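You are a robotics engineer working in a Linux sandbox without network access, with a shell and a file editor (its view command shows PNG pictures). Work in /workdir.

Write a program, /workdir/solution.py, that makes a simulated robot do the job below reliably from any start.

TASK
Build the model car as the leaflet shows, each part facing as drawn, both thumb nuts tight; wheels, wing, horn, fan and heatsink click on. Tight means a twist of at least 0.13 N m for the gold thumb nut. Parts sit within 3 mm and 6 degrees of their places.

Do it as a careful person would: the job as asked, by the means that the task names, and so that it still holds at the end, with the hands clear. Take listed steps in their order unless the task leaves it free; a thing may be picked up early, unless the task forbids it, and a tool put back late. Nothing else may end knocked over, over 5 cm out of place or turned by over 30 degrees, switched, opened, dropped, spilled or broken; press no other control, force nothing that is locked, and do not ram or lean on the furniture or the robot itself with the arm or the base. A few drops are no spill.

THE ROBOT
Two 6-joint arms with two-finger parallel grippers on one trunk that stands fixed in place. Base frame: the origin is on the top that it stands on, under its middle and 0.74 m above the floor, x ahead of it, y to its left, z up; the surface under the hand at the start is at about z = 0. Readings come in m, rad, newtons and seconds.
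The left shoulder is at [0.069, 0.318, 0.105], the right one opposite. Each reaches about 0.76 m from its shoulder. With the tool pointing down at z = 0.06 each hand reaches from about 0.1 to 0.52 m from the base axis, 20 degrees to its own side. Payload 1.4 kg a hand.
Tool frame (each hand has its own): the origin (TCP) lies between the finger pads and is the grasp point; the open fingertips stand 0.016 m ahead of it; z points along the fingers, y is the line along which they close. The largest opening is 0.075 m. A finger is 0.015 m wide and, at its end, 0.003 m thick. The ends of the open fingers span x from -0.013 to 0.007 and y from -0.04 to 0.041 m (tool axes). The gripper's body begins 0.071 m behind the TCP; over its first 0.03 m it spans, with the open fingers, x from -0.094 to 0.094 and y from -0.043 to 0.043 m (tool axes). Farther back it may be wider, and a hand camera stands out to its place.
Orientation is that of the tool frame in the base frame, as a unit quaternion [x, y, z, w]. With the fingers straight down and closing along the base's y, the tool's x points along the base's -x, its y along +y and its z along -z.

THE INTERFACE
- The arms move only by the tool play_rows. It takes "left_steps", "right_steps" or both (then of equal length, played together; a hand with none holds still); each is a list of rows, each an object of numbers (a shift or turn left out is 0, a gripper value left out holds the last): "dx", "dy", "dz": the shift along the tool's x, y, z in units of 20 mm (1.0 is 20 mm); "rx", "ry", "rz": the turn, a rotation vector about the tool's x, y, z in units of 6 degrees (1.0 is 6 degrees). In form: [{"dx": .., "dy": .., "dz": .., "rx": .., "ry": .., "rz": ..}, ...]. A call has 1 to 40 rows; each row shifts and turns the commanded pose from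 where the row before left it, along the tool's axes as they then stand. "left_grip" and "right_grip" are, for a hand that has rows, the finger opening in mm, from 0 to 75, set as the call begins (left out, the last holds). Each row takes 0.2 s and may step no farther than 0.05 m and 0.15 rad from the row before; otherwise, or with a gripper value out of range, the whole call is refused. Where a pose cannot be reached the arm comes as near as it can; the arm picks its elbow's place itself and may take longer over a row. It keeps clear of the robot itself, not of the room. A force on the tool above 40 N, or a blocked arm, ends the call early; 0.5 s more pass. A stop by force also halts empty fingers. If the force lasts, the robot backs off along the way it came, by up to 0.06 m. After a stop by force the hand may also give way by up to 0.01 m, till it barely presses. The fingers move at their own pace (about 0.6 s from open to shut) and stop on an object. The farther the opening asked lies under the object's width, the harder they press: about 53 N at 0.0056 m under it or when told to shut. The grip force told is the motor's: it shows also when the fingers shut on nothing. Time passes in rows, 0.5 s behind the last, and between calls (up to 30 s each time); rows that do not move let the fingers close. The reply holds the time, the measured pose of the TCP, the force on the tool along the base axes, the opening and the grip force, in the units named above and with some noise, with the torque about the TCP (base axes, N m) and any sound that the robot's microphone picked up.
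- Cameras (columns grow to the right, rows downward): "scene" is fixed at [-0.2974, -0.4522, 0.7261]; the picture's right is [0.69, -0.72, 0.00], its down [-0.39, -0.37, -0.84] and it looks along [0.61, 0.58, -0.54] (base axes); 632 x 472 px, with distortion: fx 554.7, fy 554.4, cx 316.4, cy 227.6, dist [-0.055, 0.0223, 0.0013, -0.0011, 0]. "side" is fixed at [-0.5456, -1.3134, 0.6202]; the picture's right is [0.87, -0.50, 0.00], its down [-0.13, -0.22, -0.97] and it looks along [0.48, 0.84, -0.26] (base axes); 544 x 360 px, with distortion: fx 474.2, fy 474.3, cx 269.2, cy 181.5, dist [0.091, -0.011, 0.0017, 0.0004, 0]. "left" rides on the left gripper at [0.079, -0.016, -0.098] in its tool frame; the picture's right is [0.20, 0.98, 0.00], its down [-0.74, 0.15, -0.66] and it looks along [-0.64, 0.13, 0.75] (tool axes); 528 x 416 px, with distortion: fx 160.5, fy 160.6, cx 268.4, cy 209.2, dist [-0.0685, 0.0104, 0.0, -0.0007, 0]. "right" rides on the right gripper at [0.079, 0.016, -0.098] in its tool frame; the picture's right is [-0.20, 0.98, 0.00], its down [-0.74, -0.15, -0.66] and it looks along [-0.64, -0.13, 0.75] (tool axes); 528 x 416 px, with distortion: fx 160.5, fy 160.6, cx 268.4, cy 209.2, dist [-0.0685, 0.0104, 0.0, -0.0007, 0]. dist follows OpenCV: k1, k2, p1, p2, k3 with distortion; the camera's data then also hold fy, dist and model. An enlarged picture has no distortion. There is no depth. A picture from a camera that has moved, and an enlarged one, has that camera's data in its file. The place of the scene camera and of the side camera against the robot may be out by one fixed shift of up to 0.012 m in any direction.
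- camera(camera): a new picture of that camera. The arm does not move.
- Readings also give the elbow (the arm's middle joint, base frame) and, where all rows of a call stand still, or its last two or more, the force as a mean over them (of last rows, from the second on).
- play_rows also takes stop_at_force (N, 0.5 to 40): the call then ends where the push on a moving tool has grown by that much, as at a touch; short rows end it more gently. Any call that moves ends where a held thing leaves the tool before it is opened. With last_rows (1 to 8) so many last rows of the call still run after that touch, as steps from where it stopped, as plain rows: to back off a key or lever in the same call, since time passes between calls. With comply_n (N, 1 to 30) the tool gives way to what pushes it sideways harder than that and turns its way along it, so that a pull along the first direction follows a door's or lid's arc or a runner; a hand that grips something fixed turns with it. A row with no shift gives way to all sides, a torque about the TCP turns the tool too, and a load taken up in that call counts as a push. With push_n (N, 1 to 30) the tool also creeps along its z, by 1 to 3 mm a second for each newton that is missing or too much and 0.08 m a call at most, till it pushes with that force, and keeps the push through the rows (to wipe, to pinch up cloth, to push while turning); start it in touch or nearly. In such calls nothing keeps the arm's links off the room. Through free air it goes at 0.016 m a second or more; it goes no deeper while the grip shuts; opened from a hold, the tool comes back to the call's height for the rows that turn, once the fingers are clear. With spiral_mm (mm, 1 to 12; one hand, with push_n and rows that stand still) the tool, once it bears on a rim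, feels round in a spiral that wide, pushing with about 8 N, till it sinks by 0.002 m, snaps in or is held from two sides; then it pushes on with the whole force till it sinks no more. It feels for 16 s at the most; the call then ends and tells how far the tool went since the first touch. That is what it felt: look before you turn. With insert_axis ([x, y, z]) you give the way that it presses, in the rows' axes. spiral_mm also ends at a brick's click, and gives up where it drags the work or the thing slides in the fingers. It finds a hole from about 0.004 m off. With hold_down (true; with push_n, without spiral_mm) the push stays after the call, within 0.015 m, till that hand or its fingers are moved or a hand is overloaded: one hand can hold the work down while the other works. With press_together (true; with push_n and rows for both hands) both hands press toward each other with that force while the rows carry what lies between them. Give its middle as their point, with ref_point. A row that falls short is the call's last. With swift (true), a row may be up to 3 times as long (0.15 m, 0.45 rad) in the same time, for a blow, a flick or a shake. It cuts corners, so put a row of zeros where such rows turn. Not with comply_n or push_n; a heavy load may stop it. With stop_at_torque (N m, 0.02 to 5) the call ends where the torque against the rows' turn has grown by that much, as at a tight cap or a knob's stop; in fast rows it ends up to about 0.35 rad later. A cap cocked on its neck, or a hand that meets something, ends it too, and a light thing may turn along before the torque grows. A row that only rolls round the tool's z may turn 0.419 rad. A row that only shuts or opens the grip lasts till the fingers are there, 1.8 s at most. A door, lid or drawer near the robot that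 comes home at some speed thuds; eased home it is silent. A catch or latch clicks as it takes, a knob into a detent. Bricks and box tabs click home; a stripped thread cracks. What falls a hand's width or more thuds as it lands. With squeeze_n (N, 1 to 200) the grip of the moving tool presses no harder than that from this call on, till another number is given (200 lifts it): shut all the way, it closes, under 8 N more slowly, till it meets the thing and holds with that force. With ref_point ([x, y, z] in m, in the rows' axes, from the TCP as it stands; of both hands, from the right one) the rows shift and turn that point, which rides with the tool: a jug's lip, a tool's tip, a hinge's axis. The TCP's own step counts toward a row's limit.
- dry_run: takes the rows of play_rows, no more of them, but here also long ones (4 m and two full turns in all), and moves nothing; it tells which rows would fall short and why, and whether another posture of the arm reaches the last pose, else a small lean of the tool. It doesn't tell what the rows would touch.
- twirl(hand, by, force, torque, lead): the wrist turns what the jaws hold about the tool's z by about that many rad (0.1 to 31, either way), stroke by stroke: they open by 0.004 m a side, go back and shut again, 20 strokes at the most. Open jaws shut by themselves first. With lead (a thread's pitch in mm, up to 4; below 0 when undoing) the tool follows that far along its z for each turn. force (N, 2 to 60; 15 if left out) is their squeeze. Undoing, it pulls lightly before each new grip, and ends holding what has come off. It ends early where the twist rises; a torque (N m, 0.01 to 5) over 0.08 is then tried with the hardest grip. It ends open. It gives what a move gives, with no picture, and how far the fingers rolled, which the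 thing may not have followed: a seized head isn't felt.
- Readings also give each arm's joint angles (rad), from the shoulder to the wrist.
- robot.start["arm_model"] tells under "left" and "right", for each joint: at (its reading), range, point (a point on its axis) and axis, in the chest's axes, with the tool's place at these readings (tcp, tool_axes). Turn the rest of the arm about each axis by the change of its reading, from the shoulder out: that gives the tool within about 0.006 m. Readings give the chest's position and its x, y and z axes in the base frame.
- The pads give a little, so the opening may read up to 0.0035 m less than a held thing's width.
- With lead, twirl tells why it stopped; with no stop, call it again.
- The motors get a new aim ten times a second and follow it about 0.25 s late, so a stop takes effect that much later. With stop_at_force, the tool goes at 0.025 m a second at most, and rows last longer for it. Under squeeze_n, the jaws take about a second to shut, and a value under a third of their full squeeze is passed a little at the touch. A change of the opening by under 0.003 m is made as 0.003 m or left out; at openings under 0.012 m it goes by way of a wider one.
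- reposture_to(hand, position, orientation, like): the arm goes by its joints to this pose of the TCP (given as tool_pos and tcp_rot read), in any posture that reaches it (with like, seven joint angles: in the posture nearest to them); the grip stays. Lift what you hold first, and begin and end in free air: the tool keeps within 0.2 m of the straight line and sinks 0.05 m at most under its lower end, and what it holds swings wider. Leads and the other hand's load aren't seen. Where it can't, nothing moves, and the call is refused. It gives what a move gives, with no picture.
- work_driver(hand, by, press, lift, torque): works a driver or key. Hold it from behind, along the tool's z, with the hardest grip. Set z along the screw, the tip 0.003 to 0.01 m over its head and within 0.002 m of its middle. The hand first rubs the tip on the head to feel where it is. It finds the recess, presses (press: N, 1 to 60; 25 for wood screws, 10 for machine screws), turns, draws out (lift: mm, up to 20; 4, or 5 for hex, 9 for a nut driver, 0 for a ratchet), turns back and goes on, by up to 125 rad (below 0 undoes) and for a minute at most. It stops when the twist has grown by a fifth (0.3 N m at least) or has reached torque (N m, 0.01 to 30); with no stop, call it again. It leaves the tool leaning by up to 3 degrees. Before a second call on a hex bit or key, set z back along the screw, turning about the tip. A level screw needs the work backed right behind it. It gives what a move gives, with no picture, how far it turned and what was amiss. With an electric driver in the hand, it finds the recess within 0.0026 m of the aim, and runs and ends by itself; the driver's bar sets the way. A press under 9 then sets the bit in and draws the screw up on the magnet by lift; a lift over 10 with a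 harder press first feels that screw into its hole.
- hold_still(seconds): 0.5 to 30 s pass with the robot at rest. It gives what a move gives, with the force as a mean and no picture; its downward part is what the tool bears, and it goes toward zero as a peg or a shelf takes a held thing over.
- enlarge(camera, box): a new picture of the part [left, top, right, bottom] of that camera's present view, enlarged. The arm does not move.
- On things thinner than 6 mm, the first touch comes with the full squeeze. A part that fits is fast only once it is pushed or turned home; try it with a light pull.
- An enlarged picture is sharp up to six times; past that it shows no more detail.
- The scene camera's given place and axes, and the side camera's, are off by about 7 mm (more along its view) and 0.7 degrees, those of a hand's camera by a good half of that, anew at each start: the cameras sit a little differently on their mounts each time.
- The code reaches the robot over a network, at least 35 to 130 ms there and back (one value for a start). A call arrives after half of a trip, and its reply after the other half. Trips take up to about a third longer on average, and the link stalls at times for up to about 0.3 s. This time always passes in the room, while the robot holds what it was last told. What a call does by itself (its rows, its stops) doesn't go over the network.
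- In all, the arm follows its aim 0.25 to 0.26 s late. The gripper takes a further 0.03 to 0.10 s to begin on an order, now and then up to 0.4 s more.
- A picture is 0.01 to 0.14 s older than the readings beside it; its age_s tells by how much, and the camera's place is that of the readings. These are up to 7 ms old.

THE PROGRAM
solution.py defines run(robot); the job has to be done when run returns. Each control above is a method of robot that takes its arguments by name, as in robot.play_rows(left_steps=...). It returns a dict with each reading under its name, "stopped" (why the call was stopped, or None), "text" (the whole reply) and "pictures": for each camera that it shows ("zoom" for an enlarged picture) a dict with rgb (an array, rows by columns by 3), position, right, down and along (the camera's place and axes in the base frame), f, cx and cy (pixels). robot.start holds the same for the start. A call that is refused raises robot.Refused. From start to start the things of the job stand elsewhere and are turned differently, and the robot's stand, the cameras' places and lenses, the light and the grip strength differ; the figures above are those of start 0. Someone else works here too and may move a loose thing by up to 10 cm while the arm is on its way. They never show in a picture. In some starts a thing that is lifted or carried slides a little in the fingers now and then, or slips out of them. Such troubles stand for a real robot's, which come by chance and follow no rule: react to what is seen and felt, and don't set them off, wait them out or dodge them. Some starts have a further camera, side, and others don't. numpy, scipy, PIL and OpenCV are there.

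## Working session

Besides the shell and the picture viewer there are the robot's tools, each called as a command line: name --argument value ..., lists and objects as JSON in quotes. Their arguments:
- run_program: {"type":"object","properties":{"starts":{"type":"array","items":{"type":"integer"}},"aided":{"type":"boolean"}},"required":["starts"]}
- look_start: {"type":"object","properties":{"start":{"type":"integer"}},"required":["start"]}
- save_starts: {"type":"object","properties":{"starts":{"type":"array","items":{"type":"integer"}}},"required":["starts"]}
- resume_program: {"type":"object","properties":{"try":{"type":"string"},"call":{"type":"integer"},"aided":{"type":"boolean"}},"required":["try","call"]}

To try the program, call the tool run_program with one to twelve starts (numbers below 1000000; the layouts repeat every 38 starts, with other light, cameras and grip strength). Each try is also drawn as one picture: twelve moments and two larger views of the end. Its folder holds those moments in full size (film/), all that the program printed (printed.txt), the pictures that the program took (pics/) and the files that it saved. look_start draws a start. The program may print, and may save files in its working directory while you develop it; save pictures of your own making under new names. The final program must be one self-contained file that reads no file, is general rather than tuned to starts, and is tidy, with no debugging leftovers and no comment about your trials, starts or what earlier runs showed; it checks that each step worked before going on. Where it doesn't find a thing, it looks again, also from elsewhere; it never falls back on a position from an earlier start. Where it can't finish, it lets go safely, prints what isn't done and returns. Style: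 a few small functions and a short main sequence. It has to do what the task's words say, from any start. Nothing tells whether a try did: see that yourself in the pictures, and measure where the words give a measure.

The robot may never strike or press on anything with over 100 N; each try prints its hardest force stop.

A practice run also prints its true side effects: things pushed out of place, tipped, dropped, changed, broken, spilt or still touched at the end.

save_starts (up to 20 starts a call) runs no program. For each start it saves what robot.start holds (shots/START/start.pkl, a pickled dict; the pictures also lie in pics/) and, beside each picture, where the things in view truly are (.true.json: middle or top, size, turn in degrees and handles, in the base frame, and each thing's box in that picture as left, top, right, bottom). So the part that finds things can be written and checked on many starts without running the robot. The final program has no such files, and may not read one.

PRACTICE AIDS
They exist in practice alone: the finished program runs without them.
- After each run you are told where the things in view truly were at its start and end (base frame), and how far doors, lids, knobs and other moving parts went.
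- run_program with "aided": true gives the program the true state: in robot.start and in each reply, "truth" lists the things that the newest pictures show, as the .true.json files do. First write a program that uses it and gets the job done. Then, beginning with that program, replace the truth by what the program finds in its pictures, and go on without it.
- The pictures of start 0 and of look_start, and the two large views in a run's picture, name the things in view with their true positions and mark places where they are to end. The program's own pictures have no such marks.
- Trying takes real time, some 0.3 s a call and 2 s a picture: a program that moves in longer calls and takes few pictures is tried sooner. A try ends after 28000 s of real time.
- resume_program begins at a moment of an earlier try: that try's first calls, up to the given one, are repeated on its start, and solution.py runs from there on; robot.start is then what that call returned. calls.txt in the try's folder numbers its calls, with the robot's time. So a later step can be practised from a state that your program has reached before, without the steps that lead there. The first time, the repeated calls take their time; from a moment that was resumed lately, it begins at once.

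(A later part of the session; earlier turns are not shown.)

View /workdir/runs/049_start228/film.png

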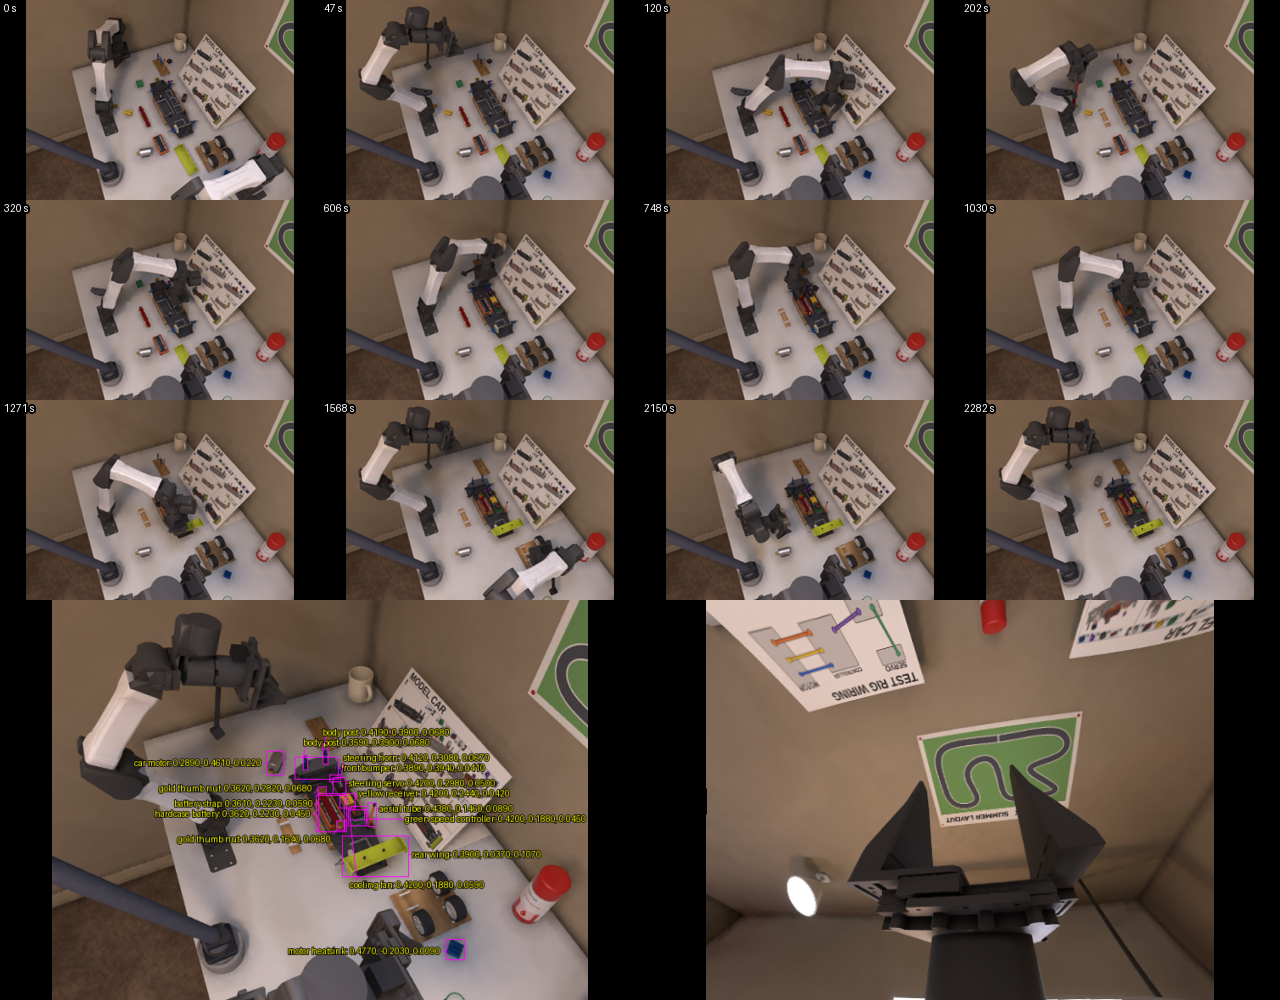

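```bash
cd /workdir; ls; ls dev | head -100; wc -l dev/src/*; cat dev/full; cat solution.py | head -30
```

```text
dev
pics
runs
shots
solution.py
start0
__pycache__
at
bench.pkl
build.py
cal.py
cal_005_start0.pkl
cal_005_start11.pkl
cal_005_start25.pkl
cal_005_start4.pkl
cal_009_start0.pkl
calib.pkl
calib_data.py
calib_test.py
car.py
chassis.pkl
chassis2.pkl
chassis3.pkl
devrun.py
dry.pkl
ed.py
fit2.py
fit3.py
fit4.py
fit5.py
fit6.py
fit_bench.py
fit_chassis.py
fit_finger.py
fit_parts.py
full
grid.py
layouts.json
lg
lib0.py
lint.py
metric.py
mock.py
mont.py
mv
ortho.py
ov.py
plot.py
real.py
res
sag.py
sfm.py
shapefit.py
show.py
sm
src
src_045
src_046
src_047
src_049
starts.py
stiff.py
t1.py
t10.py
t11.py
t12.py
t13.py
t14.py
t15.py
t16.py
t2.py
t20.py
t21.py
t22.py
t23.py
t24.py
t25.py
t26.py
t27.py
t28.py
t29.py
t3.py
t30.py
t31.py
t32.py
t33.py
t34.py
t35.py
t36.py
t37.py
t38.py
t39.py
t4.py
t40.py
t41.py
t42.py
t43.py
t44.py
t45.py
t46.py
t47.py
t5.py
t6.py
t7.py
t8.py
t9.py
   221 dev/src/10_geometry.py
    32 dev/src/20_kinematics.py
   160 dev/src/30_models.py
   175 dev/src/40_vision.py
    23 dev/src/45_dev.py
   310 dev/src/50_arm.py
   205 dev/src/60_cell.py
   170 dev/src/70_survey.py
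   243 dev/src/80_plan.py
   701 dev/src/90_handle.py
  2240 total
#!/bin/bash
# freezes the present build for a batch and writes a wrapper that runs it whole
cd /workdir; python3 dev/build.py; d=/tmp/frozen/$(date +%H%M%S); mkdir -p $d; cp dev/car.py dev/devrun.py $d; sed -i "s#sys.path.insert(0,'/workdir/dev')#sys.path.append('/workdir/dev')#" $d/devrun.py
cat > solution.py <<F
import sys; sys.path.insert(0,'$d')
from devrun import *
def run(robot): guard(full,robot)
F
import sys; sys.path.insert(0,'/tmp/frozen/052100')
from devrun import *
def run(robot): guard(full,robot)
```

```bash
cd /workdir; cat dev/src/90_handle*
```

```text
# ---------------------------------------------------------------- taking and placing

CLICKING = 7, 13, 17, 21, 25, 29, 33, 36  # N
TIGHT = 0.22  # N m at the wrist: the 0.13 asked for, and the joint's own friction
Touch = namedtuple("Touch", "cost arm spot tip posture")


def look_in_rack(cell, arm, part):
    """A thin rod shows too little of its distance, so its rack is found first."""
    picture = arm.picture(part.slot[:3, 3] + 0.6 * part.body.middle, 80)
    others = [entry for entry in cell.view(arm) if entry[0] is not ROD_RACK]
    cell.rod_rack, _, share = fit(picture, ROD_RACK, cell.rod_rack, spread(3, 3, 1, 0.3, 0.3, 0.6), others, (4, 2, 1))
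    log("  rack", share, carry(cell.rod_rack, [part.slot[:3, 3]])[0] - part.slot[:3, 3])  #DEV
    return picture, [cell.rod_rack @ part.slot @ turn("x", lean) for lean in rad([0, 3])], spread(0.4, 0.4, 0.2, 2, 2, 0.1)


def look_at(cell, arm, part):
    """Finds a part anew in a close picture. Tells whether it did."""
    if outside(part.middle[None], CHASSIS.low, CHASSIS.high)[0] < 50:
        cell.sight(arm, arm.picture(part.middle * (0.6, 0.9, 1), 130))
    if part.racked and part.thin:
        picture, guesses, doubt = look_in_rack(cell, arm, part)
    else:
        picture, doubt = arm.picture(part.middle, part.frame), spread(3, 3, 2, 0.4, 0.4, 3)
        guesses = [part.pose] + [pose for _, pose in search(picture, part.body, [part.pose], 10, cell.view(arm, part))]
    others = cell.view(arm, part)
    bare_bench(picture, others)
    fits = [fit(picture, part.body, guess, doubt, others, (3, 2, 1)) for guess in guesses]
    found = [(merit(picture, part, pose, share, others) * (1 - 0.015 * gap(pose, part.pose)[0]), pose) for pose, _, share in fits]
    if not part.racked:
        match, pose = recognise(picture, part, [part.middle], 10, others)
        found.append((match - 0.03, pose))
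    match, pose = max(found, key=lambda entry: entry[0])
    log("  look", part.name, np.array([f[0] for f in found]), step_of(inv(part.pose) @ pose) * DEG, "at", step_of(pose) * DEG); show("look " + part.name, picture, part.body, pose, others)  #DEV
    shown = showing(picture, part, part.pose, others)[2]
    if match > 0.2 * min(1, 0.4 + shown) and shown > 0.15:
        part.pose = min(pose @ part.folds, key=lambda folded: gap(folded, part.pose)[1])
        return True
    if shown > 0.5 and not part.racked:
        part.lose(part.middle)
        raise Trouble(f"the {part.name} is not where it was")
    return False


def overlap(part, grasp):
    """How deep in a part the fingertips' pads lie."""
    return -clearance([(part.body, inv(grasp))], np.array([(3, 0, 11), (1, 0, 5)]), 0).min()


def look_in_hand(cell, arm, doubt, picture=None):
    """Finds how the hand holds its load; if that isn't as it was, the load may have slid between the fingers.
    Gives the share of its edges that were found."""
    part, into_part = arm.load, adjoint(arm.grasp)
    picture = picture or arm.picture(carry(arm.tool @ inv(arm.grasp), [part.body.middle])[0], part.frame)
    tool, others = picture.pose @ inv(arm.mount), cell.view(arm, part)

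    def trial(slip, doubt):
        return fit(picture, part.body, tool @ slip @ inv(arm.grasp), into_part @ doubt @ into_part.T, others, (4, 2, 1))[::2]

    pose, share = trial(HERE, doubt)
    for needed, reaches, angles, askew in (0.6, (-4, 0, 4), (-10, 0, 10), 0.5), (0.33, (-9, 0, 9), (-40, -22, 0, 22, 40), 4):
        if share < needed:
            slips = [shift(x, 0, z) @ turn("y", rad(angle)) for x in reaches for z in (*reaches, 2 * reaches[2]) for angle in angles]
            slid = max((trial(slip, spread(3, 0.3, 3, askew, 6, askew)) for slip in slips), key=lambda result: result[1])
            log("  slid?", share, slid[1], step_of(inv(tool) @ slid[0] @ arm.grasp) * DEG)  #DEV
            if slid[1] > max(0.45, share + 0.15) and overlap(part, inv(slid[0]) @ tool) > -6:
                bare_bench(picture, others)
                log("  merits", merit(picture, part, *slid, others), merit(picture, part, pose, share, others))  #DEV
                pose, share = slid if merit(picture, part, *slid, others) > 1.4 * merit(picture, part, pose, share, others) else (pose, share)
    if arm.felt:
        ray = (pose - picture.pose)[:3, 3]
        pose = shift(*arm.felt * unit(ray) - ray) @ pose
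    log("  in hand", share, step_of(inv(tool) @ pose @ arm.grasp) * DEG); show("hand " + part.name, picture, part.body, pose, others)  #DEV
    if share > 0.3:
        arm.grasp = inv(pose) @ tool
    return share


def reach_round(cell, part, hold):
    """Puts the open fingers round a part, with two looks at it on the way. Tells whether it was seen."""
    arm, part.pose, tool = hold.arm, hold.pose, hold.pose @ hold.grasp
    out = UP if hold.steep else -tool[:3, 2]
    backs = shift(*np.outer(out @ tool[:3, :3], np.arange(0, 34, 3)))

    def room(scene, opening):
        return arm.room(arm.joints(part.pose @ hold.grasp @ backs, -0.02), scene, opening).min(1)

    def look():
        seen = look_at(cell, arm, part)
        if max(gap(part.pose, hold.pose)) > 14 or not room(cell.scene(arm, part)[1:], opening).min() > -0.5:
            log("  moved", np.array(gap(part.pose, hold.pose)), room(cell.scene(arm, part)[1:], opening).min())  #DEV
            raise Trouble(f"the {part.name} doesn't lie as it seemed to")
        return seen

    opening = max(np.minimum(hold.width + np.array([24, 18, 13, 8]), 75), key=lambda wide: min(4, room(cell.scene(arm, part)[1:], wide).min()))
    clear = np.min([room([(part.body, part.pose)], max(0, hold.width + more)) for more in (-12, -4, 4)], 0) > 4
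    near = hold.grasp @ backs[np.argmax(clear) if clear.any() else -1]
    cell.approach(arm, tool @ backs[-1], out, opening)
    seen = look()
    arm.ease(part.pose @ near)
    seen |= look()
    arm.settle(part.pose @ near, 1.2, 4, out)
    arm.ease(part.pose @ hold.grasp)
    return seen


def check_hold(cell, arm, hold):
    """Makes sure that the load is in the hand about as planned; one taken askew may have turned any way."""
    part, pose = arm.load, arm.tool @ inv(arm.grasp)
    if hold.skew and pose[2, 3] < 10:
        middle = carry(pose, [part.body.middle])[0]
        picture, others = arm.picture(middle, part.frame + 8), cell.view(arm, part)
        bare_bench(picture, others)
        match, found = recognise(picture, part, [middle], 14, others)
        log("  askew", match, step_of(inv(pose) @ found) * DEG if match else "", hold.skew * 57.3); show("askew", picture, part.body if match else None, found, others)  #DEV
        arm.grasp = inv(found) @ arm.tool if match > 0.2 else arm.grasp
    if 0 < look_in_hand(cell, arm, spread(1.5, 0.5, 1.5, 0.7, 2, 0.7)) < 0.2:
        arm.shunned.append(hold.pose @ hold.grasp)
        raise Trouble(f"the {part.name} sits badly in the fingers")


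def pick(cell, part, hold):
    """Takes a part off the bench. The closing fingers square it up and bring it to their middle."""
    arm, seen = hold.arm, reach_round(cell, part, hold)
    opening = arm.opening
    arm.grip(0)
    log("  gripped", arm.width, "of", hold.width, "opening", opening, (arm.tool - part.pose @ hold.grasp)[:3, 3])  #DEV
    if not (part.widths.min() if hold.skew else hold.width) - 4 < arm.width < hold.width + 2:
        arm.grip(opening)
        arm.shunned.append(hold.pose @ hold.grasp)
        if not (seen and part.racked):
            part.lose(part.middle)
        raise Trouble(f"the fingers missed the {part.name}")
    arm.grasp = hold.grasp @ motion(step_of(inv(part.pose @ hold.grasp) @ arm.tool) * (1, 0, 1, 0, 1, 0))
    arm.load, arm.held, part.placed, start = part, arm.width, False, arm.tool
    arm.felt = gap(inv(arm.grasp), arm.mount)[0] if part.thin else None
    for offset in hold.way[1:-1]:
        arm.ease(shift(*offset) @ start)
    if hold.skew or len(hold.way) > 2:
        check_hold(cell, arm, hold)
    arm.slide(shift(*hold.way[-1]) @ start)
    check_hold(cell, arm, hold)


def creep(arm, direction, force, **options):
    """Creeps along a direction of the world till the tool pushes with that force."""
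    ahead = links(arm.line(shift(*direction) @ arm.tool, 10)[-1])[3]
    axis = unit((inv(arm.command) @ (ahead - links(arm.posture)[3]))[:3, 3])
    before = arm.tool  #DEV
    arm.play([solve(arm.command)] * 3, push_n=force, insert_axis=list(axis), **options)
    log("  crept", force, options, "moved", (arm.tool - before)[:3, 3], "F", arm.reply[arm.name + "_contact_force"])  #DEV


def press(arm, point, direction, forces):
    """Presses with one force after the other, till something snaps in or the hand slips away; then eases off."""
    start = arm.tool
    for force in forces:
        ran, moved = arm.bear(point, force * direction), (arm.tool - start)[:3, 3]
        log("  bore", force, "moved", moved, gap(arm.tool, start)[1], "F", arm.reply[arm.name + "_contact_force"])  #DEV
        if arm.snapped or not ran or moved @ direction > 6 + 0.25 * force or norm(np.cross(moved, direction)) > 3 + 0.2 * force:
            break
    while force > 8:
        force = max(4, force - 12)
        arm.bear(point, force * direction)


def measure(cell, arm, target):
    """Looks at the load and the car in one picture; tells how the load lies off a pose."""
    if gap(arm.command, arm.reading)[0] > 3 or norm(arm.reply[arm.name + "_contact_force"]) > 7:
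        arm.restate(arm.reading)
    picture = arm.picture(target[:3, 3] + target[:3, 2] * arm.load.entry, 70)
    cell.sight(arm, picture)
    look_in_hand(cell, arm, spread(0.7, 0.3, 0.7, 0.5, 1, 0.5), picture)
    return step_of(inv(target) @ arm.tool @ inv(arm.grasp))


def look_from_aside(cell, arm, part):
    """Takes the camera to where it sees a part from another side."""
    point = np.r_[part.middle[:2], carry(part.pose, part.body.corners)[:, 2].max() + 1]

    def bearing(q):
        return unit((arm.frames(q)[3] @ arm.mount)[:3, 3] - point)

    before = bearing(arm.q)
    cell.withdraw(arm, UP)
    views = [q for q, seen in cell.viewpoints(arm, point[None], (110, 190), 0) if seen[0]]
    for q in sorted(views, key=lambda q: 10 * max(0.6, bearing(q) @ before) + norm(q - arm.q))[:3]:
        with suppress(Trouble):
            return cell.travel(arm, q)


def match_views(part, views, pose, doubt):
    """Fits a part to several pictures. Gives how well it then matches them all, its pose, and the share of its edges found."""
    for picture, others in views:
        pose, told, _ = fit(picture, part.body, pose, doubt, others, (3, 2, 1))
        doubt = inv(inv(doubt) + told)
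    shares = [fit(picture, part.body, pose, JITTER, others, (1,))[2] for picture, others in views]
    return sum(share * (0.05 + likeness(picture, part, pose, others)) for share, (picture, others) in zip(shares, views)), pose, max(shares)


def inspect(cell, arm, part, height):
    """Finds how a part that has been let go lies off its seat; from a second side too, unless it is down to that height."""
    views, seat = [], min(part.seat @ part.folds, key=lambda folded: gap(folded, part.pose)[1])
    trials = [(guess, spread(0.7, 0.7, 3, 2, 2, 2), 1) for guess in (part.pose, seat, seat @ shift(z=part.entry / 2))]
    trials += [(seat, spread(0.7, 0.7, 0.7, 1, 1, 1.5), 1.1)] * (part.fastening != "thread")
    for again in False, True:
        if again:
            look_from_aside(cell, arm, part)
        picture = arm.picture(part.middle, 70)
        cell.sight(arm, picture)
        views.insert(0, (picture, cell.view(arm, part)))
        bare_bench(*views[0])
        results = [(benefit, *match_views(part, views, guess, doubt)) for guess, doubt, benefit in trials]
        _, _, pose, share = max(results, key=lambda result: result[0] * result[1])
        off = step_of(inv(seat) @ pose)
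        log("  INSPECT", part.name, np.array([f[1] for f in results]), share, off * DEG); show("seated " + part.name, picture, part.body, pose, views[0][1])  #DEV
        if share > 0.25 and norm(off[:2]) < 2.5 and off[2] < height and norm(off[3:5]) < rad(10 if part.fastening else 4):
            break
    if share < 0.25:
        part.lose(part.middle)
        raise Trouble(f"the {part.name} is not on its seat")
    part.pose = pose
    return off


def bring(cell, arm, target, rise):
    cell.withdraw(arm, (0, 0, 1))
    cell.approach(arm, shift(*rise) @ target @ arm.grasp, unit(rise))


def let_go(arm, opening):
    part, arm.load = arm.load, None
    part.pose = arm.tool @ inv(arm.grasp)
    arm.grip(opening)
    arm.restate(arm.reading)


def set_down(cell, hold):
    """Puts the load on the bench."""
    arm, rise = hold.arm, hold.way[-1] - hold.way[-2]
    target = shift(*hold.way[-2]) @ (hold.pose @ hold.grasp @ inv(arm.grasp) if hold.skew else hold.pose)
    bring(cell, arm, target, rise)
    arm.slide(shift(z=4) @ target @ arm.grasp)
    creep(arm, -UP, 3)
    let_go(arm, arm.width + 12)
    cell.back_off(arm)


def line_up(cell, arm, target):
    """Brings the load by sight to just short of where it meets the car."""
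    for height, within in (arm.load.entry + 6, 1.5), (arm.load.entry + 2, 0.5):
        measure(cell, arm, target)
        arm.slide(target @ shift(z=height) @ arm.grasp, 5)
        arm.settle(target @ shift(z=height) @ arm.grasp, within, free=target[:3, 2])


def feel_depth(cell, arm, target):
    """A picture tells well in which direction the load lies, but not how far off. So it is set on the brim of its seat,
    where its height is known."""
    part = arm.load
    for side in 4, -4:
        brim = shift(*side * unit(arm.tool[:3, 1] * (1, 1, 0))) @ target
        line_up(cell, arm, brim)
        arm.slide(brim @ shift(z=part.entry - 5) @ arm.grasp, 2)
        press(arm, brim[:3, 3], -UP, [3])
        off = measure(cell, arm, target)
        ray = (arm.tool @ inv(arm.grasp) - arm.tool @ arm.mount)[:3, 3]
        further = (part.entry - off[2]) / min(-0.1, unit(ray)[2])
        log("  felt", off[:3], "further", further, "ray", unit(ray))  #DEV
        arm.restate(arm.reading)
        arm.slide(shift(z=part.entry + 7 - off[2]) @ arm.tool, 4)
        if -6 < part.entry - off[2] < 4.5:
            arm.felt = norm(ray) + further if unit(ray)[2] < -0.35 else arm.felt
            return


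def engage(cell, arm, seat):
    """Lines the load up over its seat and lowers it till it has entered. Tries by sight differ along the line of sight."""
    part, up = arm.load, seat[:3, 2]
    for attempt in range(max(3, part.sighted)):
        if attempt >= part.sighted:
            feel_depth(cell, arm, seat)
        aside = unit(np.cross(up, np.cross(up, (seat - arm.tool @ arm.mount)[:3, 3])))
        target = shift(*aside * (0, 1.7, -1.7, 3.4, -3.4)[attempt] * (attempt < part.sighted)) @ seat
        line_up(cell, arm, target)
        log("  aligned", step_of(inv(target) @ arm.tool @ inv(arm.grasp)) * DEG)  #DEV
        arm.slide(target @ shift(z=part.entry - 1.5) @ arm.grasp, 2)
        arm.settle(target @ shift(z=part.entry - 1.5) @ arm.grasp, 0.7, 3, up)
< truncated lines 289-385 >
...s, asides = (np.ravel(grid) for grid in grids)
    tools = (shift(out * 47, part.seat[1, 3], AXLE) @ turn("x", leans) @ shift(z=3.8) @ turn("y", np.pi + out * slants)
             @ shift(-24.5 * out) @ turn("z", flips) @ shift(asides - 3, 0, -16))
    for arm in cell.arms:
        postures = arm.joints(tools @ shift(z=[[-2], [-12], [-24]]))
        fine = ~np.isnan(postures).any((0, 2))
        rooms = arm.room(postures[:, fine], cell.scene(arm), 56).min((0, 2))
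        costs = tools[fine, 2, 2] + 4 / np.maximum(rooms, 0.01) + strain(postures[0, fine]) + np.abs(asides[fine]) / 4 + 60 * (slants[fine] - rad(10)) ** 2
        choices += [(cost + (arm is not cell.busy), arm, tool) for cost, tool in zip(costs, tools[fine]) if cost < 20]
    if not choices:
        raise Trouble("the hands can't get round the wheel")
    _, arm, tool = min(choices, key=lambda choice: choice[0])
    log("  pinch", arm.name, len(choices), _, tool[:3, 2], np.degrees(arm.joints(tool)))  #DEV
    return arm, tool


def pinch(cell, part):
    """Squeezes a wheel home between one finger on its hub and the other behind the axle's mount. Tells whether it clicked."""
    cell.withdraw(cell.busy, part.seat[:3, 2])
    arm, tool = pinch_pose(cell, part)
    cell.approach(arm, tool @ shift(z=-24), -tool[:3, 2], 56)
    for height in 24, 10:
        cell.sight(arm, arm.picture(part.seat[:3, 3], 120))
        arm.slide(tool @ shift(z=-height), 6)
        arm.settle(tool @ shift(z=-height), 0.8, 4, tool[:3, 2])
    arm.slide(tool @ shift(z=1.5), 3)
    arm.settle(tool, 0.8, 2, (0, 0, 0))
    log("  at", (arm.tool - tool)[:3, 3]); show("pinch", arm.picture(part.seat[:3, 3], 70))  #DEV
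    arm.grip(0)
    log("  pinched", arm.width, (arm.tool - tool)[:3, 3], arm.reply[arm.name + "_grasp_force"]); show("pinch", arm.picture(part.seat[:3, 3], 70))  #DEV
    arm.grip(56)
    arm.slide(tool @ shift(z=-24))
    cell.withdraw(arm, -tool[:3, 2])
    return arm.snapped


def ring(cell, arm, part, height):
    """Postures that turn the hand clockwise round a nut that far over its seat, as far as the wrist goes."""
    postures = arm.joints(part.seat @ turn("z", -rad(np.arange(0, 720, 6))) @ shift(z=height + 19) @ turn("y", np.pi) @ shift(-1))
    fine = np.abs(postures[:, 5]) < rad(108)
    fine[fine] = arm.room(postures[fine], cell.scene(arm, part)[2:], 30).min(1) > 0
    run = max(np.split(np.arange(len(fine)), np.flatnonzero(np.diff(fine)) + 1), key=lambda run: fine[run].sum())
    return postures[run[fine[run]]]


def wind_back(arm, postures):
    nearest = np.abs(postures[:, 5] - arm.q[5]).argmin()
    arm.slide(arm.frames(postures[nearest])[3])
    arm.play(postures[nearest::-1])


def screw(cell, part):
    """Runs a nut down with light strokes, then turns it with a firm grip till the wrist bears well over the twist asked for."""
    height = (inv(part.seat) @ part.pose)[2, 3]
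    arm = max(cell.arms, key=lambda arm: min(len(ring(cell, arm, part, level)) for level in (0, height)) + 7 * (arm is cell.busy))

    def arc(height):
        postures = ring(cell, arm, part, height)
        if len(postures) < 8:
            raise Trouble("there is no room to turn the thumb nut")
        return postures

    cell.withdraw(cell.busy, UP)
    cell.approach(arm, arm.frames(arc(height)[0])[3], UP, 31)
    for stroke in range(22):
        postures = arc(height)
        wind_back(arm, postures)
        arm.settle(arm.frames(postures[0])[3], 0.7, 3)
        height, twists = max(0, inspect(cell, arm, part, 15)[2]), []
        firm = height < 0.45 or stroke > 12
        postures = arc(height - (0.3 if height < 5 else 3))
        arm.grip(0, squeeze_n=50 if firm else 20)
        for chunk in postures[1:, None] if firm else [postures[1:]]:
            ran = arm.play(chunk)
            twists.append(-np.dot(arm.reply[arm.name + "_ft_torque"], arm.reading[:3, 2]))
            if not ran or sum(twists[-4:]) / 4 > TIGHT or norm((arm.tool - part.seat)[:2, 3]) > 5:
                break
        log("  stroke", stroke, firm, np.array(twists), arm.width)  #DEV
        arm.restate(arm.reading)
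        arm.grip(31, squeeze_n=200)
        tight = firm and sum(twists[-4:]) / 4 > TIGHT
        if tight:
            break
    lift_off(cell, arm, UP)
    return tight


def mount(cell, hold):
    """Puts the load on its seat, and clicks it in if that can be done without letting go. Behind the stand the push
    slants toward it, lest the car tips."""
    arm, part, target = hold.arm, hold.arm.load, hold.pose
    bring(cell, arm, target, hold.way[-1])
    checkpoint(cell, "over " + part.name)  #DEV
    engage(cell, arm, target)
    if part.fastening == "click" and not arm.snapped:
        overhang = max(0, STAND_END - target[1, 3])
        press(arm, target[:3, 3], unit(np.array([0, overhang / 150, -1])), CLICKING[:4] if overhang else CLICKING)
    let_go(arm, arm.width + 7)
    part.placed, part.fast = True, arm.snapped
    cell.withdraw(arm, -arm.tool[:3, 2])
    checkpoint(cell, "placed " + part.name)  #DEV


def secure(cell, part):
    """Checks a part that has been put on its seat; presses, pinches or screws it home if it isn't yet."""
    height = part.entry if part.fastening else 6 if part.thin else 2.3
    off = np.zeros(6) if part.fast else inspect(cell, cell.busy, part, height)
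    astray, tilt = norm(off[:2]), np.degrees(norm(off[3:5]))
    if astray > 3.5 or off[2] > part.entry + 1.5 or tilt > 14:
        part.placed = False
        raise Trouble(f"the {part.name} has missed its seat")
    if part.fast or (not part.fastening and off[2] < height and tilt < 4.5):
        part.fitted, part.pose = True, min(part.seat @ part.folds, key=lambda folded: gap(folded, part.pose)[1])
        cell.withdraw(cell.busy, part.seat[:3, 2])
        log("FITTED", part.name)  #DEV
    else:
        part.fast = dict(thread=screw, pinch=pinch).get(part.fastening, poke)(cell, part)


def adapted(cell, hold):
    """The end of a move as it suits the way in which the load really sits in the fingers."""
    arm, part, tool = hold.arm, hold.arm.load, hold.pose @ hold.grasp
    if np.less(gap(arm.grasp, hold.grasp), (5, 7)).all():
        return hold
    tools = hold.pose @ part.folds @ arm.grasp
    costs = hand_costs(arm, cell.scene(arm), tools, arm.width + 3, hold.way) + gap(tools, tool)[1] / 20
    log("  adapted", np.array(gap(arm.grasp, hold.grasp)), costs.min(), costs.argmin(), overlap(part, arm.grasp))  #DEV
    if np.isinf(costs.min()) or overlap(part, arm.grasp) < -0.5:
        raise Trouble(f"the {part.name} has slid too far in the fingers")
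    return hold._replace(pose=hold.pose @ part.folds[costs.argmin()])


def move(cell, part, aside):
    """Carries a part to its seat or to a better place; if that fails twice, back to where it lay."""
    start, end = sound_plan(cell, part, aside)
    pick(cell, part, start)
    for hold in end, end, start:
        try:
            return mount(cell, adapted(cell, hold)) if hold.seated else set_down(cell, hold)
        except Trouble as trouble:
            if not hold.arm.load or hold is start:
                raise
            log("TROUBLE", trouble); checkpoint(cell, "trouble")  #DEV
            print(trouble)
            hold.arm.shunned.append(hold.pose @ hold.grasp)


def drag(cell, part, push, arm, tool):
    """Presses lightly on a part with shut fingers and draws it along the bench."""
    cell.approach(arm, shift(z=20) @ tool, UP, 0)
    before = part.middle
    look_at(cell, arm, part)
    if norm(part.middle - before) > 12:
        raise Trouble(f"the {part.name} has been moved")
    tool, force = shift(*part.middle - before) @ tool, 2 * unit(push) - 5 * UP
    arm.slide(shift(z=2) @ tool, 5)
    arm.settle(shift(z=2) @ tool, 1, 4)
    arm.slide(shift(z=-7) @ arm.tool, 2)
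    arm.bear(fingertip(arm), -5 * UP)
    log("  pressed", (arm.tool - tool)[:3, 3]); show("drag", arm.picture(part.middle, 60))  #DEV
    arm.play([arm.loaded(q, (3.5, 0, 16), force) for q in arm.line(shift(*push) @ arm.tool, 4)])
    log("  dragged", (arm.tool - tool)[:3, 3], push); show("drag", arm.picture(part.middle + push, 60))  #DEV
    part.pose = shift(*(arm.tool - tool)[:2, 3]) @ part.pose
    arm.bear(fingertip(arm), -2 * UP)
    lift_off(cell, arm, UP)


def rake(cell, part, push, start, end):
    """Pushes a part along the bench with the strap, and puts the strap back."""
    arm, targets = start.arm, shift(*end.way[::-1].T) @ end.pose
    cell.make_way(arm)
    if not all(arm.allows(target @ end.grasp) for target in targets):
        arm.shunned.append(end.pose @ end.grasp)
        raise Trouble(f"the {arm.name} arm has no room for that stroke")
    pick(cell, cell.strap, start)
    try:
        bring(cell, arm, targets[0], UP)
        before = part.middle
        look_at(cell, arm, part)
        log("  rake look", part.middle - before)  #DEV
        if norm(part.middle - before) > 15:
            raise Trouble(f"the {part.name} has been moved")
        if outside(before[None], CHASSIS.low, CHASSIS.high)[0] > 20:
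            targets = shift(*(part.middle - before)[:2]) @ targets
        tools = targets @ arm.grasp
        for k in 1, 2, 3:
            if arm.slide(tools[k], 6):
                arm.settle(tools[k], 1.5, 3 * (k < 3), (0, 0, 0))
            log("  rake", k, step_of(inv(targets[k]) @ arm.tool @ inv(arm.grasp)) * DEG); show("rake", arm.picture(part.middle, 110), cell.strap.body, arm.tool @ inv(arm.grasp), cell.view(arm, cell.strap))  #DEV
            if gap(arm.tool, tools[k])[0] > 10:
                arm.shunned.append(end.pose @ end.grasp)
                break
        for tool in tools[k - 1::-1]:
            arm.slide(tool, 6)
        part.pose = shift(*push * (k == 3)) @ part.pose
        look_in_hand(cell, arm, spread(1.5, 0.5, 1.5, 0.7, 4, 0.7))
    finally:
        if arm.load:
            set_down(cell, start)


def best_shove(cell, part):
    """The best way to shift a part without taking it: with the strap or, if it has a plain top, under a fingertip."""
    shoves = [] if part.fastening else [(drag, *plan_drag(cell, part))]
    shoves += [] if cell.strap.placed or cell.strap.pose is None else [(rake, *plan_stroke(cell, part))]
    return min(shoves if part.pose[2, 3] == 0 else [], key=lambda shove: shove[1], default=(None, np.inf))


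def obstacle(cell, part, effort):
    """The loose part nearby, if any, without which a shove would take much less effort."""
    loose = [other for other in cell.parts if other is not part and other.slot is None and other.pose is not None and not other.placed]
    near = sorted((norm(carry(other.pose, other.skin) - part.middle, axis=1).min(), k) for k, other in enumerate(loose))
    best, worst = effort - 10, None
    for other in [loose[k] for far, k in near[:4] if far < 180 and best > 30 and grasp_cost(cell, loose[k]) < HARD + 6]:
        pose, other.pose = other.pose, None
        eased, other.pose = min(best_shove(cell, part)[1], 55), pose
        best, worst = (eased - 3, other) if eased < best else (best, worst)
    return worst


def dislodge(cell, part, aside):
    """Shifts a part that is hard to get at: by a grasp askew or by a shove. What stands in the way is moved first."""
    part.find_grasps(SKEWS if len(part.folds) < 5 else [0], 3)
    try:
        cost, part.stuck = grasp_cost(cell, part), True
        shove, effort, *details = best_shove(cell, part) if cost > HARD + 6 else (None, np.inf)
        other = obstacle(cell, part, effort) if cost > 2 * HARD else None
        log("  dislodge", part.name, cost, effort, other and other.name)  #DEV
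        if other:
            move(cell, other, True)
        elif effort < 3 * cost:
            shove(cell, part, *details)
            part.lose(part.middle)
        elif np.isfinite(cost):
            move(cell, part, aside)
        else:
            part.lose(part.middle)
            raise Impasse(f"the hands can't get at the {part.name}")
    finally:
        part.find_grasps([0], 12)


def recover(cell):
    """Lowers what the hand still holds till it rests on something, lets go, and draws back."""
    arm, part = cell.busy, cell.busy.load
    if part:
        with suppress(Trouble):
            tools = shift(z=-np.arange(0, 400, 3)) @ arm.tool
            rooms = arm.room(arm.joints(tools, -0.02), cell.scene(arm), arm.width, arm.cargo()).min(1)
            arm.slide(tools[np.argmin(rooms > 3)])
            creep(arm, -UP, 3)
    with suppress(Trouble):
        if arm.load:
            let_go(arm, arm.width + 12)
        elif 3 < arm.width and arm.opening < arm.width - 2:
            arm.grip(arm.width + 9, squeeze_n=200)
        cell.back_off(arm)
    if part and part.pose is not None and not part.racked:
        part.lose(part.middle)


def persist(cell, part, aside):
    """Takes the steps that a part needs, one after the other, till it is seen or heard to be fitted; or, ahead of its
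    turn, till it lies within easy reach."""
    patience = 12 if aside else 20
    while patience > 0 and not part.fitted:
        try:
            patience -= 1
            for lost in part, cell.strap:
                if lost.pose is None:
                    survey(cell, [lost], lost.lost_at)
            if part.placed:
                secure(cell, part)
            elif not part.racked and hemmed_in(cell, part):
                checkpoint(cell, "hard " + part.name)  #DEV
                dislodge(cell, part, aside)
            elif aside:
                part.stuck = False
                return
            else:
                move(cell, part, aside)
        except (Trouble, ValueError, IndexError, ArithmeticError) as trouble:
            log("TROUBLE", trouble, "" if isinstance(trouble, Trouble) else "CRASH " + __import__("traceback").format_exc()); checkpoint(cell, "trouble")  #DEV
            print(trouble)
            patience -= 11 * isinstance(trouble, Impasse)
            recover(cell)


def install(cell, part):
    """Fits a part. Before the car is begun, and before the strap goes onto it, moves aside what would be hard to get at later."""
    if part in (cell.parts[0], cell.strap):
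        for later in cell.parts:
            if later.slot is None and not later.fitted and (later.pose is not None or part is cell.strap):
                persist(cell, later, True)
    for arm in cell.arms:
        arm.allow_for_play()
        arm.snapped = False
    persist(cell, part, False)
    checkpoint(cell, "done " + part.name)  #DEV
    return part.fitted


def run(robot):
    cell = Cell(robot)
    try:
        get_bearings(cell)
        survey(cell, cell.parts)
        checkpoint(cell, "survey")  #DEV
        for part in cell.parts:
            if not install(cell, part):
                break
    except Trouble as trouble:
        print(trouble)
    for arm in cell.arms:
        cell.make_way(arm)
    missing = [part.name for part in cell.parts if not part.fitted]
    print("Not fitted: " + ", ".join(missing) if missing else "The car is built.")
```

```bash
cd /workdir; sed -n 287,388p dev/src/90_handle.py
```

```text
        arm.slide(target @ shift(z=part.entry - 1.5) @ arm.grasp, 2)
        arm.settle(target @ shift(z=part.entry - 1.5) @ arm.grasp, 0.7, 3, up)
        log("  entering", step_of(inv(target) @ arm.tool @ inv(arm.grasp)) * DEG)  #DEV
        arm.slide(target @ shift(z=max(part.entry - 7, part.drop - 1)) @ arm.grasp, 2)
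        for forces in [5], [7, 10], None:
            if forces:
                press(arm, target[:3, 3], -up, forces)
            else:
                creep(arm, -up, 5, spiral_mm=3)
            off = measure(cell, arm, target)
            log("  pushed", off * DEG)  #DEV
            if arm.snapped or (off[2] < part.caught and norm(off[:2]) < 4):
                return
            if norm(off[:2]) > 4:
                break
        arm.restate(arm.reading)
        arm.slide(shift(*up * (part.entry + 8 - off[2])) @ arm.tool)
    raise Trouble(f"the {part.name} doesn't enter its seat")


def touches(cell, arms, spots):
    """The ways to bring shut fingertips onto these spots, each a pose with z pointing out of a surface; the best first."""
    (tips, tilts), choices = fingertips(range(0, 80, 15), range(0, 360, 30)), []
    for arm, spot in itertools.product(arms, spots):
        postures = arm.joints(spot @ shift(z=[[4], [10], [20]]) @ tips)
        fine = ~np.isnan(postures).any((0, 2))
        rooms = arm.room(postures[:, fine], cell.scene(arm), 0)
        rooms[..., HAND_BALLS[:, 2].clip(0).nonzero()[0]] += 6
        levers = norm((arm.frames(postures[0, fine])[2] @ shift(z=-WRIST) - spot)[:, :2, 3], axis=1)
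        for room, q, leaning, tip in zip(rooms.min((0, 2)), postures[0, fine], 2 * tilts[fine] + levers / 40, tips[fine]):
            choices += [Touch(leaning + 15 / room + strain(q) + (arm is not cell.busy), arm, spot, tip, q)] if room > 1.5 else []
    return sorted(choices, key=lambda choice: choice.cost)


def touch(cell, choices):
    """Brings shut fingertips to just over a spot, in the first of these ways. Gives the arm."""
    if not choices:
        raise Trouble("the hands can't get at a place to press")
    _, arm, spot, tip, _ = choices[0]
    log("  touch", arm.name, spot[:3, 3], np.degrees(np.arccos(-tip[2, 2])), choices[0].cost)  #DEV
    cell.approach(arm, spot @ shift(z=12) @ tip, spot[:3, 2], 0)
    cell.sight(arm, arm.picture(spot[:3, 3], 90))
    arm.slide(spot @ shift(z=6) @ tip, 4)
    arm.settle(spot @ shift(z=6) @ tip, 1, 4, spot[:3, 2])
    return arm


def counterholds(cell, spot):
    """The ways for the left hand to hold the front of the car down that leave the right one room to get at a spot."""
    (left, right), found = cell.arms, []
    choices = touches(cell, [left], [shift(-25, 80, DECK), shift(0, 140, DECK), shift(-28, 25, DECK + 28), shift(31, 14, DECK + 17)])
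    others = touches(cell, [right], [spot])[:60]
    for choice in choices[:300] if others else ():
        rooms = right.room(np.array([other.posture for other in others]), list(zip(LIMBS, left.frames(choice.posture))), 0).min(1)
        if rooms.max() > 4:
            found.append(choice._replace(cost=choice.cost + min(other.cost + 40 / room for other, room in zip(others, rooms) if room > 4)))
    return sorted(found, key=lambda choice: choice.cost)


def lift_off(cell, arm, up):
    arm.restate(arm.reading)
    arm.slide(shift(*15 * up) @ arm.tool)
    cell.withdraw(arm, up)


def fingertip(arm):
    return carry(arm.tool, [(3.5, 0, 16)])[0]


def poke(cell, part):
    """Presses a part home with a fingertip; behind the stand, the left hand keeps the car from tipping. Tells whether it clicked."""
    (left, right), up = cell.arms, part.seat[:3, 2]
    spot, tipping = part.seat @ shift(z=2.5 if part.name == "wing" else part.body.high[2]), part.seat[1, 3] < STAND_END and part.fastening
    cell.withdraw(cell.busy, up)
    if tipping:
        left.holding = touch(cell, counterholds(cell, spot)).q
        for force in 4, 10, 20:
            left.bear(fingertip(left), -force * UP)
    try:
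        arm = touch(cell, touches(cell, [right] if tipping else cell.arms, [spot]))
        arm.slide(shift(*-5 * up) @ arm.tool, 3)
        press(arm, fingertip(arm), -up, CLICKING if part.fastening else (5, 10))
        lift_off(cell, arm, up)
    finally:
        if tipping:
            left.bear(fingertip(left), -8 * UP)
            lift_off(cell, left, UP)
            left.holding = left.q
            with suppress(Trouble):
                cell.travel(right, HOME)
            left.holding, cell.busy = None, left
    return arm.snapped


def pinch_pose(cell, part):
    """The arm and the pose for a pinch: the outer finger slants so that its tip, not its blade, meets the wheel."""
    out, choices = part.seat[0, 2], []
    grids = np.meshgrid(rad(np.arange(-90, 91, 3)), rad([90, -90]), rad([13, 10, 7, 4, 1]), [-2.5, 0, 2.5])
    leans, flips, slants, asides = (np.ravel(grid) for grid in grids)
    tools = (shift(out * 47, part.seat[1, 3], AXLE) @ turn("x", leans) @ shift(z=3.8) @ turn("y", np.pi + out * slants)
             @ shift(-24.5 * out) @ turn("z", flips) @ shift(asides - 3, 0, -16))
    for arm in cell.arms:
```

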